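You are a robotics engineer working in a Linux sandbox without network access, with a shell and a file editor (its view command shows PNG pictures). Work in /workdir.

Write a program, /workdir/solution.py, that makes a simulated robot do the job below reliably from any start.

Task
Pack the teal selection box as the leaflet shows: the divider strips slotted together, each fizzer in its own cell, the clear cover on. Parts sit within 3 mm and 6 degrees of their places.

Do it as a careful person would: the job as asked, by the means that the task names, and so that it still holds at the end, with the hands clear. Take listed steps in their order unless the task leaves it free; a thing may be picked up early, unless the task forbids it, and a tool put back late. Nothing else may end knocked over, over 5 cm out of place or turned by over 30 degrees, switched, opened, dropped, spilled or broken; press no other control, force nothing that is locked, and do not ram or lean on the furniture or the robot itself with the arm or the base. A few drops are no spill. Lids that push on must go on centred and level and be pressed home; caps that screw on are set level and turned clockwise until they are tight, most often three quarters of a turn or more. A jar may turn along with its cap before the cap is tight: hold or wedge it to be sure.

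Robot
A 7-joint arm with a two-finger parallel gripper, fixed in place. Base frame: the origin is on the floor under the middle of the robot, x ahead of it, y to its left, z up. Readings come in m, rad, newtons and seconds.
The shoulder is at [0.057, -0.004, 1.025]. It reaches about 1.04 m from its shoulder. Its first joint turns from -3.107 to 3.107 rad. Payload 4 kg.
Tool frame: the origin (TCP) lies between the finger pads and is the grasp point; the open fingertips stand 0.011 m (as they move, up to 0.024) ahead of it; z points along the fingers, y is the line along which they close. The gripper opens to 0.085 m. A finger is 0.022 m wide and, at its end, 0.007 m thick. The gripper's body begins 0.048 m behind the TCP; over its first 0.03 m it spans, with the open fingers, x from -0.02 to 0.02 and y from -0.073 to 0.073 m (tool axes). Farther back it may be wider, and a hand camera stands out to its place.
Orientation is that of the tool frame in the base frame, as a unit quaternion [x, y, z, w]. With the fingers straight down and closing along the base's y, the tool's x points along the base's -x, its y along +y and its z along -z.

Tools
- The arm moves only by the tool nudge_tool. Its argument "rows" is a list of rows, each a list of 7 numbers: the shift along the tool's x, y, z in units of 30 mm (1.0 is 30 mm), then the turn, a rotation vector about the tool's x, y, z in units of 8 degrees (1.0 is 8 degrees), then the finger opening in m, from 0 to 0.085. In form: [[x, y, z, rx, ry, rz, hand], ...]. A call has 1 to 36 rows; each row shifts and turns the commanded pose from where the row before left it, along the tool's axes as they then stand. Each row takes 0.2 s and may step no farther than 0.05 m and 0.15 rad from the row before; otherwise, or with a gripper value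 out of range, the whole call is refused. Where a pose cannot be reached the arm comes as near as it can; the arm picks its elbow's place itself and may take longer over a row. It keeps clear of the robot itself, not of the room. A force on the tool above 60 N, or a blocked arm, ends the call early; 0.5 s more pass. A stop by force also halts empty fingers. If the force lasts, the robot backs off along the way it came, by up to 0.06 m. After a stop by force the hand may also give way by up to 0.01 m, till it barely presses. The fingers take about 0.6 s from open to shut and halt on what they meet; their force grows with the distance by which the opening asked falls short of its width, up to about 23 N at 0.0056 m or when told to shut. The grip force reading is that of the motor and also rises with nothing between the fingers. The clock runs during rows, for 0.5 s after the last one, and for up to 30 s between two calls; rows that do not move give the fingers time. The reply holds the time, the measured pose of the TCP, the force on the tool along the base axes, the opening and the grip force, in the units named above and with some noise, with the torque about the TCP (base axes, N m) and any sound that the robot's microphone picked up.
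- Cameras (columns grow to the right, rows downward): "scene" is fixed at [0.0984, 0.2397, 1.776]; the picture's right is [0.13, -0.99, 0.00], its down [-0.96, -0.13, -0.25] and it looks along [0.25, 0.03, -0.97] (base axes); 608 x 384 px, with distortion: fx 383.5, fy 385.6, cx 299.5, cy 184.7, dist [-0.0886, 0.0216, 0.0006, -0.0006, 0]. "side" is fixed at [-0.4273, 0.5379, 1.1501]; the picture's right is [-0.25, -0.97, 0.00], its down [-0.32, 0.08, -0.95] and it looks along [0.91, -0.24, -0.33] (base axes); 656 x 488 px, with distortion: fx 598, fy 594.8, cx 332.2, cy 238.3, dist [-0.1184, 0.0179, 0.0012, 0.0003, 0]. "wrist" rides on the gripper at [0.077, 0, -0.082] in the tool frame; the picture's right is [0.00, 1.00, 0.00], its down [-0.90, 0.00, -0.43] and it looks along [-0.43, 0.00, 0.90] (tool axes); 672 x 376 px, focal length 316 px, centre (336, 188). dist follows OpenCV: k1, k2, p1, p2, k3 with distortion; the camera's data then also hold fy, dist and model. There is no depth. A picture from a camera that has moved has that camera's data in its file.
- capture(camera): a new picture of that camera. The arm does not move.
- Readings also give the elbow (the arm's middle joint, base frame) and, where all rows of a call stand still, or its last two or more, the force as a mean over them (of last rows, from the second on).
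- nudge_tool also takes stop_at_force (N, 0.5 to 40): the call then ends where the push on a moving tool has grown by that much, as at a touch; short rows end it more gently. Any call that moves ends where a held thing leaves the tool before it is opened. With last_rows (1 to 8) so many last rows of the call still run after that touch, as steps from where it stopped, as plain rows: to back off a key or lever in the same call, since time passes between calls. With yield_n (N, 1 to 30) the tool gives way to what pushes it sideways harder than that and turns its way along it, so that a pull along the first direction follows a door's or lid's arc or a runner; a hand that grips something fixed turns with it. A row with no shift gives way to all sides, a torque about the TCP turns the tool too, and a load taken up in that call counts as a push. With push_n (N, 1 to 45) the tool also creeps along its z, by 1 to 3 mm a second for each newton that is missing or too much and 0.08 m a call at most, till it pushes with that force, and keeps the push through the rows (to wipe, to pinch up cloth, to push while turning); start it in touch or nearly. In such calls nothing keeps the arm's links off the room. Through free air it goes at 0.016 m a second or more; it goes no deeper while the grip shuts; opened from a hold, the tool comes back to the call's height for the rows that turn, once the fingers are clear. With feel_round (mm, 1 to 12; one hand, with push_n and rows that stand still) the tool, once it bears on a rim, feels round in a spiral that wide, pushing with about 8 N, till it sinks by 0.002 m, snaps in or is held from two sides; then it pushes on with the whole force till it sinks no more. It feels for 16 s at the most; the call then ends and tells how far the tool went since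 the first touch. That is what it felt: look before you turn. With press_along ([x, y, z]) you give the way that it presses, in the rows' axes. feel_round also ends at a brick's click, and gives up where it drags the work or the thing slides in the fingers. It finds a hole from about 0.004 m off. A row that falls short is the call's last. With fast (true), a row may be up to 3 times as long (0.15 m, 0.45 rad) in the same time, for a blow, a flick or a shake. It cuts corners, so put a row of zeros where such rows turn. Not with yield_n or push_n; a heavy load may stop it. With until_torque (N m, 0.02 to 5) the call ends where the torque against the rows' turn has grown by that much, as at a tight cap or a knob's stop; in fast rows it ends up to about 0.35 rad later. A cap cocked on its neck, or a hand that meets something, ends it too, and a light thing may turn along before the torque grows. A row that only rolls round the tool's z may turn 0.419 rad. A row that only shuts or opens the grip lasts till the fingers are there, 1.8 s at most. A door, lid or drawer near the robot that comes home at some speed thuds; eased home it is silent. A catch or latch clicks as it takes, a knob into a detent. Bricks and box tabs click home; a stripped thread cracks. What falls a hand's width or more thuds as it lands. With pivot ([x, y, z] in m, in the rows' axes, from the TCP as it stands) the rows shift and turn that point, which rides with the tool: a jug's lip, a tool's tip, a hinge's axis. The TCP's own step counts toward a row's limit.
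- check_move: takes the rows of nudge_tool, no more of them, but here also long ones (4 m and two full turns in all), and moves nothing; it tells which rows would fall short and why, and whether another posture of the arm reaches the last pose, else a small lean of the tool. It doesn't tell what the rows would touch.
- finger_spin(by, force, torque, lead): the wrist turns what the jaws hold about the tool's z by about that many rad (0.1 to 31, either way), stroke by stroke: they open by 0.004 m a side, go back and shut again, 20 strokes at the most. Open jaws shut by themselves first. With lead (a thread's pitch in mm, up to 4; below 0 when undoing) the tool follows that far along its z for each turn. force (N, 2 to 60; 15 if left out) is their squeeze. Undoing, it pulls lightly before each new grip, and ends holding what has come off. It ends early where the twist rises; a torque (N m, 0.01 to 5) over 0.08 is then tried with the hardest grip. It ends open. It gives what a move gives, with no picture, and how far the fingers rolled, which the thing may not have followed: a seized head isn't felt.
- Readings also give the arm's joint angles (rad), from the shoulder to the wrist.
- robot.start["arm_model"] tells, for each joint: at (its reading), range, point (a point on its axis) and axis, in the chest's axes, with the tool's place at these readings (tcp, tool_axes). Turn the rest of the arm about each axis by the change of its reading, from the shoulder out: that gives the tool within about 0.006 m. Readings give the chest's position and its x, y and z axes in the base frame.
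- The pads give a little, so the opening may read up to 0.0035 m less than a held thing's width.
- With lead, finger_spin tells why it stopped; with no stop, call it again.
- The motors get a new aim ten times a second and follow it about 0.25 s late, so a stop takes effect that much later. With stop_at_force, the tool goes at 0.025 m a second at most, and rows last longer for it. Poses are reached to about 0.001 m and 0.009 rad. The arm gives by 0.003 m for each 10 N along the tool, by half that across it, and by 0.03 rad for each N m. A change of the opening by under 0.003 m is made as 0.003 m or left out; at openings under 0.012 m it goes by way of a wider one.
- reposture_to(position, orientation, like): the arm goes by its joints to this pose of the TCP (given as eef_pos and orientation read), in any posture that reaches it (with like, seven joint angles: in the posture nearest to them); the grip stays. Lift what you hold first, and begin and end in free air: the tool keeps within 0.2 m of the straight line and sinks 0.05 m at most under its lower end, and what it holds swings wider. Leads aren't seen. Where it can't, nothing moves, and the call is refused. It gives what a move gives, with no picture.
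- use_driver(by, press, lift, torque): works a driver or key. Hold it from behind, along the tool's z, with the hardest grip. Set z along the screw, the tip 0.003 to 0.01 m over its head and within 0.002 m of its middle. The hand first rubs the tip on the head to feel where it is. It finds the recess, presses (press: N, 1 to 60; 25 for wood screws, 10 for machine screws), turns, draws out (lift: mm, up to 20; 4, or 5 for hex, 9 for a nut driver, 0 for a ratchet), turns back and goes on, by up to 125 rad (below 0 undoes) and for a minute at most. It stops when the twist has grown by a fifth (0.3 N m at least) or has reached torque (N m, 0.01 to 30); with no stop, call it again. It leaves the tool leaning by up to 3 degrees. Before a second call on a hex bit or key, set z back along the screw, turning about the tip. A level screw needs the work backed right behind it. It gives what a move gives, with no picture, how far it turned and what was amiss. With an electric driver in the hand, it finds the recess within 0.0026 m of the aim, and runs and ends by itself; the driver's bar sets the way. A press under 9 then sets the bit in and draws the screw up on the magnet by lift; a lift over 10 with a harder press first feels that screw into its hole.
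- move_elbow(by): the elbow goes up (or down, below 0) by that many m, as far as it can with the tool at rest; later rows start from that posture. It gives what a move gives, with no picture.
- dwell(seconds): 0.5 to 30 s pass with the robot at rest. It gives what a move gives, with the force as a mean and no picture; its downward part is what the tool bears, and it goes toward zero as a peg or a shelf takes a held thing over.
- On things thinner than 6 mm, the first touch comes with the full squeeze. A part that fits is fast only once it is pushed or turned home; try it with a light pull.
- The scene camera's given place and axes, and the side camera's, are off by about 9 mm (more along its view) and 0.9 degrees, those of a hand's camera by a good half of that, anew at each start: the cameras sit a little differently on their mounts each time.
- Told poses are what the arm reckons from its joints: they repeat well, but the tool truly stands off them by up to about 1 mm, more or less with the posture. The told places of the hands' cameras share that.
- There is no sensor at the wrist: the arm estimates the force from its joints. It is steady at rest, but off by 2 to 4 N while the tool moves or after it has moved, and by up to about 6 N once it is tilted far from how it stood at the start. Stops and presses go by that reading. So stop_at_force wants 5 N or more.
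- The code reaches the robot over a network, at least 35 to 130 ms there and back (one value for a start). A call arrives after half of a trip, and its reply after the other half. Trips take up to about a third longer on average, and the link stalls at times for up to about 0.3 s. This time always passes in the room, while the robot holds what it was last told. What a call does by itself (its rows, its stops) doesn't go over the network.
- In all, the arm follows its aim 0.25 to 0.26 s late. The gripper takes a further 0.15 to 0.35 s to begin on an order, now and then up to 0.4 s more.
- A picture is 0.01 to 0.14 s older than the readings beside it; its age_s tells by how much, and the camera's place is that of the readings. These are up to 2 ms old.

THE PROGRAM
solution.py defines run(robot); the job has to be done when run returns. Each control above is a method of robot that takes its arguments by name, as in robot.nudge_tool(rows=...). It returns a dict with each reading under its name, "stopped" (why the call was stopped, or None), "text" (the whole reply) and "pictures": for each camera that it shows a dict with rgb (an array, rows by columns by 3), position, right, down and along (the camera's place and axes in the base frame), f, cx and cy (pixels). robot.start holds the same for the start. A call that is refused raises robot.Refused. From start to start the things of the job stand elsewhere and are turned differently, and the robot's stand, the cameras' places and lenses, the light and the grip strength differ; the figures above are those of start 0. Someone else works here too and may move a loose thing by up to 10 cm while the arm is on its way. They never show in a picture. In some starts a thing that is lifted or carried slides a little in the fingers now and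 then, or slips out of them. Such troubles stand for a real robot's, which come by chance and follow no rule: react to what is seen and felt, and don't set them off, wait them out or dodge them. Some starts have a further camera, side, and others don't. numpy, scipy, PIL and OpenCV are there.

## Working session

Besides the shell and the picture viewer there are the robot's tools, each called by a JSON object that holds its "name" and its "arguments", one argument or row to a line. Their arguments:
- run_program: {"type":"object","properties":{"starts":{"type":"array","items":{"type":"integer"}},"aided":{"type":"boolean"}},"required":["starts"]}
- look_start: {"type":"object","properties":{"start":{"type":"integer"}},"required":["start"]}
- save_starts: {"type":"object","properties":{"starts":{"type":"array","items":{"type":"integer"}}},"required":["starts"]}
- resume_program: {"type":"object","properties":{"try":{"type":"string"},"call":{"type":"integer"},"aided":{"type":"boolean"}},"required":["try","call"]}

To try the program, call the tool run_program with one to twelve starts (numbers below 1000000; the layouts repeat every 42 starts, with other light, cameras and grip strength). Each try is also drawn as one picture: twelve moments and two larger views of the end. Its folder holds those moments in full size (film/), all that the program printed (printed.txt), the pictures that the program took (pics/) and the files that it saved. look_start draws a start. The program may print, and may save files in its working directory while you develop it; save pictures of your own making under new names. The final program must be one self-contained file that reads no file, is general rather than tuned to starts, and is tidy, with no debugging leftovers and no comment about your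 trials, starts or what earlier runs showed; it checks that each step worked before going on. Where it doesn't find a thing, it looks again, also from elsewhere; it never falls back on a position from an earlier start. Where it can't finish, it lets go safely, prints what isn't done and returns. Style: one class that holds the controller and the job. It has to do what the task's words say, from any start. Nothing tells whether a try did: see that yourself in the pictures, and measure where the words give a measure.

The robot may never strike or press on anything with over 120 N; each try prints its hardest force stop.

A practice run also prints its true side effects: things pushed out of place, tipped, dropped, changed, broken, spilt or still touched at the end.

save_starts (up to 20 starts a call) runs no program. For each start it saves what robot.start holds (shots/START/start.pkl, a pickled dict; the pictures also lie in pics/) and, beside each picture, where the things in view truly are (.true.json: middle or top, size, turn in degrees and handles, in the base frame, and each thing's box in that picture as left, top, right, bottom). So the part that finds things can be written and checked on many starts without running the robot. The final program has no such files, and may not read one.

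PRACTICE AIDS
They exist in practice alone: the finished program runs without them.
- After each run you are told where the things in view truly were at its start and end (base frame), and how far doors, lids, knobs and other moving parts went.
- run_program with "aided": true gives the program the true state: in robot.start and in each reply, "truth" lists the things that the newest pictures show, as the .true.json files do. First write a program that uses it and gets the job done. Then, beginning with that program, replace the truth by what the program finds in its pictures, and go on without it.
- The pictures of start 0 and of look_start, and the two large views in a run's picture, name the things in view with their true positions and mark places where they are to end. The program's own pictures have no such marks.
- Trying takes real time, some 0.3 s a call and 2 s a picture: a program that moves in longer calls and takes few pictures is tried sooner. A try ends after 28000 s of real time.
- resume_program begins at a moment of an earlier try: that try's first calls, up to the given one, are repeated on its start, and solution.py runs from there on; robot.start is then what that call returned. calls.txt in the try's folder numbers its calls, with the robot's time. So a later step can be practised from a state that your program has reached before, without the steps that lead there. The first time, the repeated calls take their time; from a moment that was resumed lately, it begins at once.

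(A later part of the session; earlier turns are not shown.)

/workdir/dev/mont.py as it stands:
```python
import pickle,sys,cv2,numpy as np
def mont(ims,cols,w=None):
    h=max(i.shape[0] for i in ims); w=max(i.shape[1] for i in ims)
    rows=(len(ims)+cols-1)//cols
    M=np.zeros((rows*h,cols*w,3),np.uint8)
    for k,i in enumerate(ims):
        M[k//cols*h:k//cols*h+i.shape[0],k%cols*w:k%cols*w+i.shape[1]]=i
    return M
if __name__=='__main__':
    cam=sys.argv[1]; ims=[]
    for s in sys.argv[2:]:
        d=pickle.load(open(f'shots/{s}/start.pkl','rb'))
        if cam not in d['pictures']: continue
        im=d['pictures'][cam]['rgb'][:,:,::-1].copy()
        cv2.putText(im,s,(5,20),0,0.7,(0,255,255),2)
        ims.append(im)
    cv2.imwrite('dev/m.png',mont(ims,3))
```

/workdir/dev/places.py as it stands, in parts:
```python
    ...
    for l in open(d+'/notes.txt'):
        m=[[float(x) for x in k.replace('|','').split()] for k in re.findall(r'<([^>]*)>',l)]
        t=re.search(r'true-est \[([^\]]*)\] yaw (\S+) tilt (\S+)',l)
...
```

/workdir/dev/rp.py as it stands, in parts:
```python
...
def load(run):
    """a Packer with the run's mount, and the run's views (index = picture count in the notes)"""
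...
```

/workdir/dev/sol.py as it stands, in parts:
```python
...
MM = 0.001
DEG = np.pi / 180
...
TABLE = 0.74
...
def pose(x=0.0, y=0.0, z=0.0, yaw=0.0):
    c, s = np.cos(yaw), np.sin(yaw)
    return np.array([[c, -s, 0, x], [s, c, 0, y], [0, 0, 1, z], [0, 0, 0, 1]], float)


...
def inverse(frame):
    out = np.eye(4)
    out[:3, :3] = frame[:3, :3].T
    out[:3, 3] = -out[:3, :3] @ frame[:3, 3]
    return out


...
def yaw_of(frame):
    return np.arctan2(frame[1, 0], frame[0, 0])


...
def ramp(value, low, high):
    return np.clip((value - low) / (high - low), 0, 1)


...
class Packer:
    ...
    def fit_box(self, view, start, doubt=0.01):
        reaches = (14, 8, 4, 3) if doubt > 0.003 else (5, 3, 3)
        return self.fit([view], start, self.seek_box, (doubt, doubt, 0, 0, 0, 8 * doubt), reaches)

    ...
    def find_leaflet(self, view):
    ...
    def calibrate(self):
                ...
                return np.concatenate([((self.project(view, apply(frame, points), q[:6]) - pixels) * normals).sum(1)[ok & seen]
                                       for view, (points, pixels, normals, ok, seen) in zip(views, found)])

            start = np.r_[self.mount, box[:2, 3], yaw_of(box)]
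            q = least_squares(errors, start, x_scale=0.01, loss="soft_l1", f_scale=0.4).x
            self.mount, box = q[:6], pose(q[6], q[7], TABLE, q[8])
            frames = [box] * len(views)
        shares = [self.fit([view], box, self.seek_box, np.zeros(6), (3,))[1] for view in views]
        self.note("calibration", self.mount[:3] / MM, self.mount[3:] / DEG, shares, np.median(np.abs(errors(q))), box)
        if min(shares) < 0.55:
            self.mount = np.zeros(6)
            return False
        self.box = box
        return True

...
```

View /workdir/dev/m.png

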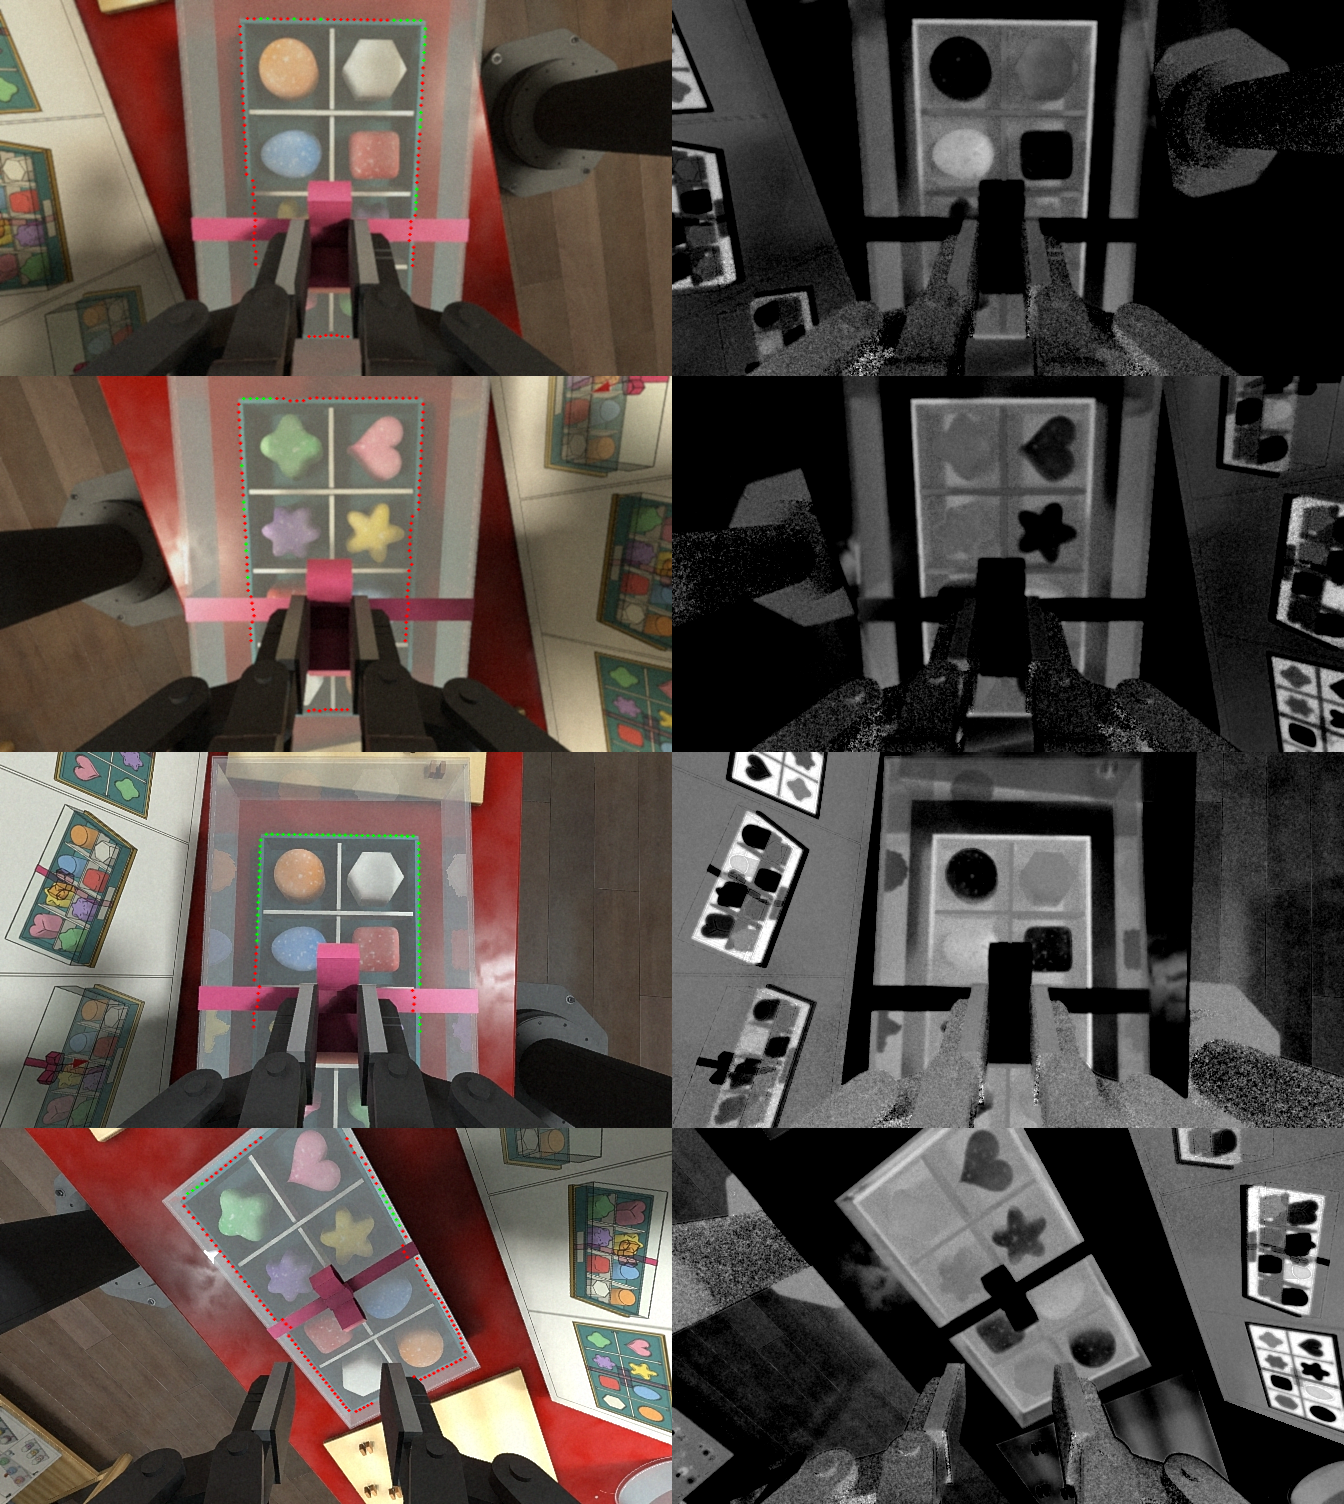

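```bash
cd /workdir/dev; cat > t15.py <<'E'
from rp import *
import re
for run in ('014_42','014_45','014_46','014_66','014_67'):
    p,V=load(run)
    L=open('/workdir/runs/%s/notes.txt'%run.replace('_','_start')).read().split('\n')
    l=[x for x in L if 'calibration' in x][-1]; x=[float(k) for k in re.findall(r'<([^>]*)>',l)[0].replace('|','').split()]
    p.box=pose(x[0]*MM,x[1]*MM,TABLE,x[5]*DEG); p.find_leaflet(V[2]); box=p.box
    idx=[int(x.split()[0].split('/')[1]) for x in L if ' held cover' in x or (' check ' in x and x is [y for y in L if ' check ' in y][-1])]
    print(run,p.white)
    bal=np.exp(-np.insert(p.white,1,0))
    for i in idx[:2]+idx[-2:]:
        out=[]
        for least,B in ((.02,1),(.02,bal),(0,bal),(-.02,bal),(-.04,bal)):
            def cue(rgb):
                r,g,b=np.moveaxis(rgb*B,-1,0); return (g+b)/2-r, ramp((np.minimum(g,b)-r)/(r+g+b+12),least,least+.07)
            sol.teal_cue=cue
            f,s=p.fit_box(V[i],box,.001); e=inverse(box)@f
            out.append('%.2f (%4.1f %4.1f %5.2f)'%(s,e[0,3]*1e3,e[1,3]*1e3,yaw_of(e)/DEG))
        print('  ',i,*out)
    sol.teal_cue=teal_cue
E
python3 t15.py
```

```text
014_42 [ 0.053 -0.048]
   115 0.30 (-0.0  1.9  1.09) 0.40 (-0.0  1.9  1.09) 0.52 (-0.0  2.0  1.14) 0.84 (-4.5  1.9  1.15) 0.85 (-4.5  1.9  1.15)
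   116 0.32 (-0.0  2.1  1.11) 0.52 (-0.0  2.2  1.07) 0.55 (-0.0  2.2  1.07) 0.56 (-0.0  2.2  1.09) 0.55 (-0.0  2.2  1.07)
   116 0.32 (-0.0  2.1  1.11) 0.52 (-0.0  2.2  1.07) 0.55 (-0.0  2.2  1.07) 0.56 (-0.0  2.2  1.09) 0.55 (-0.0  2.2  1.07)
   118 0.00 ( 0.0  0.0  0.00) 0.00 ( 0.0  0.0  0.00) 0.04 (-0.0  1.4  0.41) 0.23 (-3.7  1.4  0.80) 0.42 ( 2.4 -2.7  1.48)
014_45 [ 0.033 -0.142]
   110 0.22 ( 0.7  1.3  1.07) 0.72 ( 0.8  1.5  1.16) 0.76 ( 0.8  1.5  1.17) 0.85 ( 0.8  1.5  1.17) 0.84 ( 0.8  1.5  1.16)
   114 0.41 ( 1.0  1.1  1.08) 0.71 ( 1.0  1.1  1.14) 0.75 ( 1.0  1.2  1.16) 0.81 ( 1.0  1.2  1.16) 0.84 ( 1.0  1.2  1.17)
   161 0.10 ( 0.5  1.4  0.66) 0.66 ( 0.9  1.3  1.14) 0.79 ( 0.9  1.4  1.14) 0.82 ( 0.9  1.3  1.14) 0.83 ( 0.9  1.3  1.14)
   165 0.06 ( 0.2  1.4  0.41) 0.59 ( 0.9  1.2  1.14) 0.73 ( 0.9  1.2  1.17) 0.81 ( 0.9  1.2  1.17) 0.80 ( 0.9  1.2  1.17)
014_46 [-0.013 -0.048]
   96 0.80 (-0.0  1.3  0.53) 0.79 (-0.0  1.3  0.53) 0.83 (-0.0  1.4  0.54) 0.83 (-0.0  1.4  0.54) 0.84 (-0.0  1.4  0.54)
   97 0.87 ( 0.1  1.4  0.56) 0.86 ( 0.1  1.4  0.56) 0.88 ( 0.1  1.4  0.57) 0.88 ( 0.1  1.4  0.57) 0.88 ( 0.1  1.4  0.57)
   97 0.87 ( 0.1  1.4  0.56) 0.86 ( 0.1  1.4  0.56) 0.88 ( 0.1  1.4  0.57) 0.88 ( 0.1  1.4  0.57) 0.88 ( 0.1  1.4  0.57)
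   99 0.10 (-0.4 -0.6  0.00) 0.07 (-0.4 -0.7  0.04) 0.34 ( 0.0 -1.0  0.63) 0.45 ( 0.2  1.0  0.64) 0.40 ( 0.2  1.1  0.67)
014_66 [ 0.001 -0.06 ]
   101 0.72 ( 0.7  1.9  0.14) 0.72 ( 0.7  1.9  0.14) 0.82 ( 0.7  1.9  0.15) 0.83 ( 0.7  1.9  0.15) 0.81 ( 0.7  1.9  0.14)
   102 0.75 ( 0.9  1.9  0.14) 0.76 ( 0.9  1.9  0.15) 0.78 ( 0.9  1.9  0.15) 0.86 ( 0.9  1.9  0.15) 0.86 ( 0.9  1.9  0.16)
   102 0.75 ( 0.9  1.9  0.14) 0.76 ( 0.9  1.9  0.15) 0.78 ( 0.9  1.9  0.15) 0.86 ( 0.9  1.9  0.15) 0.86 ( 0.9  1.9  0.16)
   104 0.13 ( 0.8  1.7  0.47) 0.20 ( 0.7  1.8  0.47) 0.28 ( 0.8  2.0  0.36) 0.46 ( 0.8  1.8  0.49) 0.50 ( 0.8 -2.2  0.44)
014_67 [ 0.039 -0.1  ]
   110 0.47 ( 0.6 -0.2  0.20) 0.70 ( 0.6 -0.1  0.16) 0.74 ( 0.6 -0.1  0.16) 0.82 ( 0.6 -0.1  0.17) 0.78 ( 0.6 -0.1  0.15)
   111 0.49 ( 1.1 -1.1  0.23) 0.77 ( 1.1 -1.1  0.22) 0.80 ( 1.1 -1.1  0.22) 0.80 ( 1.1 -1.1  0.22) 0.81 ( 1.1 -1.1  0.22)
   111 0.49 ( 1.1 -1.1  0.23) 0.77 ( 1.1 -1.1  0.22) 0.80 ( 1.1 -1.1  0.22) 0.80 ( 1.1 -1.1  0.22) 0.81 ( 1.1 -1.1  0.22)
   113 0.02 ( 0.4 -0.0 -0.03) 0.12 ( 0.3  0.0  0.07) 0.25 ( 0.3 -0.9 -0.07) 0.54 ( 0.4 -1.0  0.07) 0.50 ( 0.4 -1.0  0.04)
```

```bash
cd /workdir; grep -B1 " fizzer square" runs/014_start67/notes.txt runs/012_start25/notes.txt runs/013_start25/notes.txt | cut -c1-260; cat dev/t6.py; cat dev/t11.py; grep -A14 "gripped egg" runs/014_start43/notes.txt | cut -c1-200
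```

```text
runs/014_start67/notes.txt-292/81 fits [[5 0.85 0.87] [3 0.83 0.86] [3 0.82 0.85] [3 0.82 0.85] [3 0.82 0.85] [92 0.83 0.81] [8 0.78 0.76]]
runs/014_start67/notes.txt:292/81 fizzer square fizzer <275.3 770.4 756.4 | 0.00 -0.00 35.17> 0.69 | true-est [0.70 1.60 -1.40] yaw -0.2 tilt 90/0.0
--
runs/014_start67/notes.txt-314/86 fits [[92 0.76 0.75] [89 0.73 0.73] [95 0.70 0.63] [9 0.65 0.63] [95 0.69 0.63] [89 0.68 0.62] [7 0.64 0.61]]
runs/014_start67/notes.txt:314/86 fizzer square fizzer <530.1 412.8 759.3 | -30.15 89.06 37.31> 0.76 | true-est [1.90 0.20 -0.30] yaw -17.9 tilt 90/91.8
--
runs/014_start67/notes.txt-338/91 fits [[3 0.90 0.92] [2 0.90 0.92] [3 0.90 0.91] [3 0.90 0.91] [3 0.90 0.91] [5 0.88 0.88] [5 0.88 0.88]]
runs/014_start67/notes.txt:338/91 fizzer square fizzer <417.0 401.4 755.3 | 0.00 0.00 115.93> 0.90 | true-est [1.00 0.60 0.70] yaw 0.1 tilt 0/0.0
--
runs/012_start25/notes.txt-324/106 fits [[18 0.27 0.23] [84 0.27 0.21] [91 0.27 0.21] [165 0.27 0.19] [97 0.25 0.19] [93 0.24 0.18] [170 0.25 0.17]]
runs/012_start25/notes.txt:324/106 fizzer square fizzer <333.6 432.6 720.3 | -15.11 9.70 44.46> 0.27 | true-est [-57.60 339.40 34.70] yaw -8.5 tilt 90/17.5
runs/012_start25/notes.txt-330/109 fits [[93 0.88 0.86] [4 0.76 0.77] [4 0.76 0.77] [4 0.76 0.77] [4 0.76 0.77] [4 0.76 0.77] [88 0.72 0.72]]
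runs/012_start25/notes.txt:330/109 fizzer square fizzer <276.2 771.1 755.4 | -98.21 45.40 88.17> 0.88 | true-est [-0.20 0.90 -0.40] yaw 31.6 tilt 90/93.4
--
runs/012_start25/notes.txt-348/114 fits [[91 0.81 0.81] [0 0.71 0.72] [0 0.70 0.72] [0 0.70 0.72] [5 0.69 0.71] [6 0.67 0.69] [12 0.64 0.66]]
runs/012_start25/notes.txt:348/114 fizzer square fizzer <473.8 354.0 755.5 | -4.23 91.35 -2.95> 0.81 | true-est [0.20 0.00 -0.50] yaw 17.7 tilt 90/91.4
--
runs/012_start25/notes.txt-367/119 fits [[21 0.27 0.23] [161 0.31 0.23] [22 0.26 0.22] [8 0.25 0.21] [168 0.28 0.21] [24 0.24 0.20] [30 0.24 0.19]]
runs/012_start25/notes.txt:367/119 fizzer square fizzer <376.0 459.1 714.3 | -9.82 -19.85 66.41> 0.27 | true-est [19.00 -11.10 41.70] yaw 17.1 tilt 0/20.9
--
runs/012_start25/notes.txt-375/123 fits [[23 0.21 0.16] [24 0.20 0.16] [17 0.20 0.16] [20 0.19 0.15] [18 0.18 0.14] [22 0.18 0.14] [12 0.18 0.14]]
runs/012_start25/notes.txt:375/123 fizzer square fizzer <386.5 449.9 706.3 | 0.95 -23.41 45.17> 0.21 | true-est [16.50 -58.90 49.70] yaw 38.6 tilt 0/22.8
--
runs/012_start25/notes.txt-381/126 fits [[98 0.18 0.12] [162 0.19 0.11] [93 0.15 0.0938] [26 0.13 0.0840] [16 0.12 0.0767] [19 0.11 0.0738] [78 0.12 0.0619]]
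runs/012_start25/notes.txt:381/126 fizzer square fizzer <332.3 396.4 601.4 | -108.87 -39.99 -91.56> 0.18 | true-est [70.70 -5.40 154.60] yaw -17.5 tilt 0/97.9
--
runs/012_start25/notes.txt-389/130 fits [[0 0.87 0.89] [89 0.53 0.53] [20 0.55 0.51] [92 0.50 0.50] [175 0.49 0.41] [94 0.46 0.40] [176 0.48 0.40]]
runs/012_start25/notes.txt:389/130 fizzer square fizzer <403.4 390.2 755.2 | -0.08 0.69 175.72> 0.87 | true-est [-0.40 0.80 0.80] yaw 0.3 tilt 0/0.5
from rp import *
def setwhite(p,V):
    l=p.leaflet; p.find_leaflet(V[2]); p.leaflet=l
if __name__=='__main__':
  ims=[]
  for r in (sys.argv[1:] or RUNS):
    p,V,G=data(r); setwhite(p,V); print(r)
    for z in p.fizzers:
        if z.shape not in G: continue
        W=[V[i] for i in G[z.shape]]; tr=things(W[1]).get(z.shape); c=np.array(tr['centre'])
        sp=p.spot_fizzer(z,V[G['survey'][0]],(p.box[:3,3]-.25*p.leaflet[:3,0]),.36)
        sp2=[p.spot_fizzer(z,v,c,.1) for v in W]
        print(' ',z.name,tr['tilt'],'survey',['%.2f@%.0f'%(s,np.linalg.norm(x[:2]-c[:2])/MM) for s,x in sp[:4]],'near',[['%.2f@%.0f'%(s,np.linalg.norm(x[:2]-c[:2])/MM) for s,x in q[:2]] for q in sp2])
        pts=[q[0][1] for q in sp2 if q]
        if not pts: continue
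        t0=time.time(); fr,sh=p.measure_fizzer(z,W,np.mean(pts,0)-UP*.004)
        print('        share %.2f'%sh,(fr[:3,3]-c)/MM,'tilt %.1f'%(tilt_of(fr)/DEG),'yaw err %.1f'%(wrap(yaw_of(fr)-tr['yaw']*DEG,2*np.pi/len(z.turns))/DEG),'%.1fs'%(time.time()-t0))
        if tr['tilt']>0 or sh<.8:
          for v in W:
            x=p.project(v,fr[:3,3]).astype(int); ims.append(show(v,(x[0]-56,x[1]-56,x[0]+56,x[1]+56),1.5,[(p.project(v,apply(fr,p.seek_fizzer(z,v,fr,3)[0])),(255,255,0)),(p.project(v,apply(fr,z.points[180::3])),(0,255,0))],1.3)[:166,:166])
  save(ims,8)
from rp import *
# box fits from a 4 mm wrong start in every aided wrist picture that lists the box
rng=np.random.default_rng(0)
for run in ('012_0','012_1','012_3','012_25'):
    p,V=load(run); E=[]
    for i,v in enumerate(V):
        if v is None or v.tool is None or i<10: continue
        T=things(v)
        if 'selection box' not in T: continue
        b=T['selection box']; box=pose(*b['centre'][:2],TABLE,b['yaw']*DEG)
        if np.linalg.norm(p.eye(v)[:2,3]-box[:2,3])>0.2: continue
        start=box@pose(*rng.normal(0,.003,2))
        f,share=p.fit_box(v,start)
        shares=[p.fit([v],f,partial(p.seek_box,axes=[a]),np.zeros(6),(3,))[1] for a in (0,1)]
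        e=(inverse(box)@f)[:2,3]*1e3
        if share>.4 and min(shares)>.3:
            E.append(e)
            if np.linalg.norm(e)>2: print(run,i,e,share,shares)
    print(run,len(E),np.mean(E,0),np.std(E,0))
220/61 gripped egg fizzer <172.0 615.6 763.3 | 0.00 0.00 142.88> 0.0307 0.0303 38.90 <-0.2 0.0 28.8 | -121.83 -122.24 10.66> | true-est [0.00 -0.60 -0.30] yaw 1.1 tilt 0/0.0
225/62 held egg fizzer <536.1 408.0 806.5 | 6.93 -3.31 -49.80> 0.91 <0.1 -2.5 -1.4 | 7.60 -0.07 -0.07> | true-est [-0.10 1.00 1.50] yaw 0.9 tilt 0/7.4
225/62 box 0.98 [1.00 0.97] <0.7 -0.2 0.0 | -0.00 0.00 0.07>
228/63 held egg fizzer <528.0 400.5 806.6 | 1.88 -1.15 -49.67> 0.82 <-0.0 -0.4 -0.1 | 1.86 -0.01 0.06> | true-est [1.00 1.50 1.40] yaw 0.7 tilt 7/2.1
228/63 box 0.99 [1.00 0.99] <0.0 -0.0 0.0 | -0.00 0.00 -0.08>
230/63 STOP stopped in row 9: the force on the tool changed by as much as was asked; the commanded pose now lies on the row's line, as far along as the tool got
230/63 short <-0.8 0.4 -7.3 | -0.17 0.17 0.17> [0.75 1.36 0.38 0.26 -0.36 1.84 0.0470]
230/63 placed <-9.6 0.4 -10.8 | -0.17 0.17 0.17> <-7.8 0.4 -5.0 | -0.17 0.17 0.17>
242/66 fits [[27 0.53 0.52] [5 0.53 0.50] [20 0.52 0.49] [5 0.51 0.48] [6 0.50 0.47] [149 0.50 0.47] [5 0.49 0.46]]
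242/66 fizzer egg fizzer <531.2 400.5 768.3 | -27.28 -3.14 -43.32> 0.53 | true-est [-1.20 3.50 -8.30] yaw -8.5 tilt 0/26.8
244/67 leads [[1.00 [0.53 0.40 0.76]]]
251/70 fits [[4 0.64 0.61] [30 0.57 0.59] [31 0.58 0.59] [6 0.62 0.59] [23 0.61 0.58] [156 0.59 0.51] [152 0.57 0.50]]
251/70 fizzer egg fizzer <531.5 403.7 765.0 | -0.00 -0.00 -50.54> 0.56 | true-est [-1.50 0.30 -5.00] yaw 0.5 tilt 0/0.0
253/71 leads [[1.00 [0.53 0.40 0.76]]]
260/74 fits [[26 0.53 0.53] [25 0.53 0.52] [5 0.51 0.48] [17 0.48 0.48] [4 0.50 0.47] [152 0.50 0.47] [6 0.49 0.46]]
```

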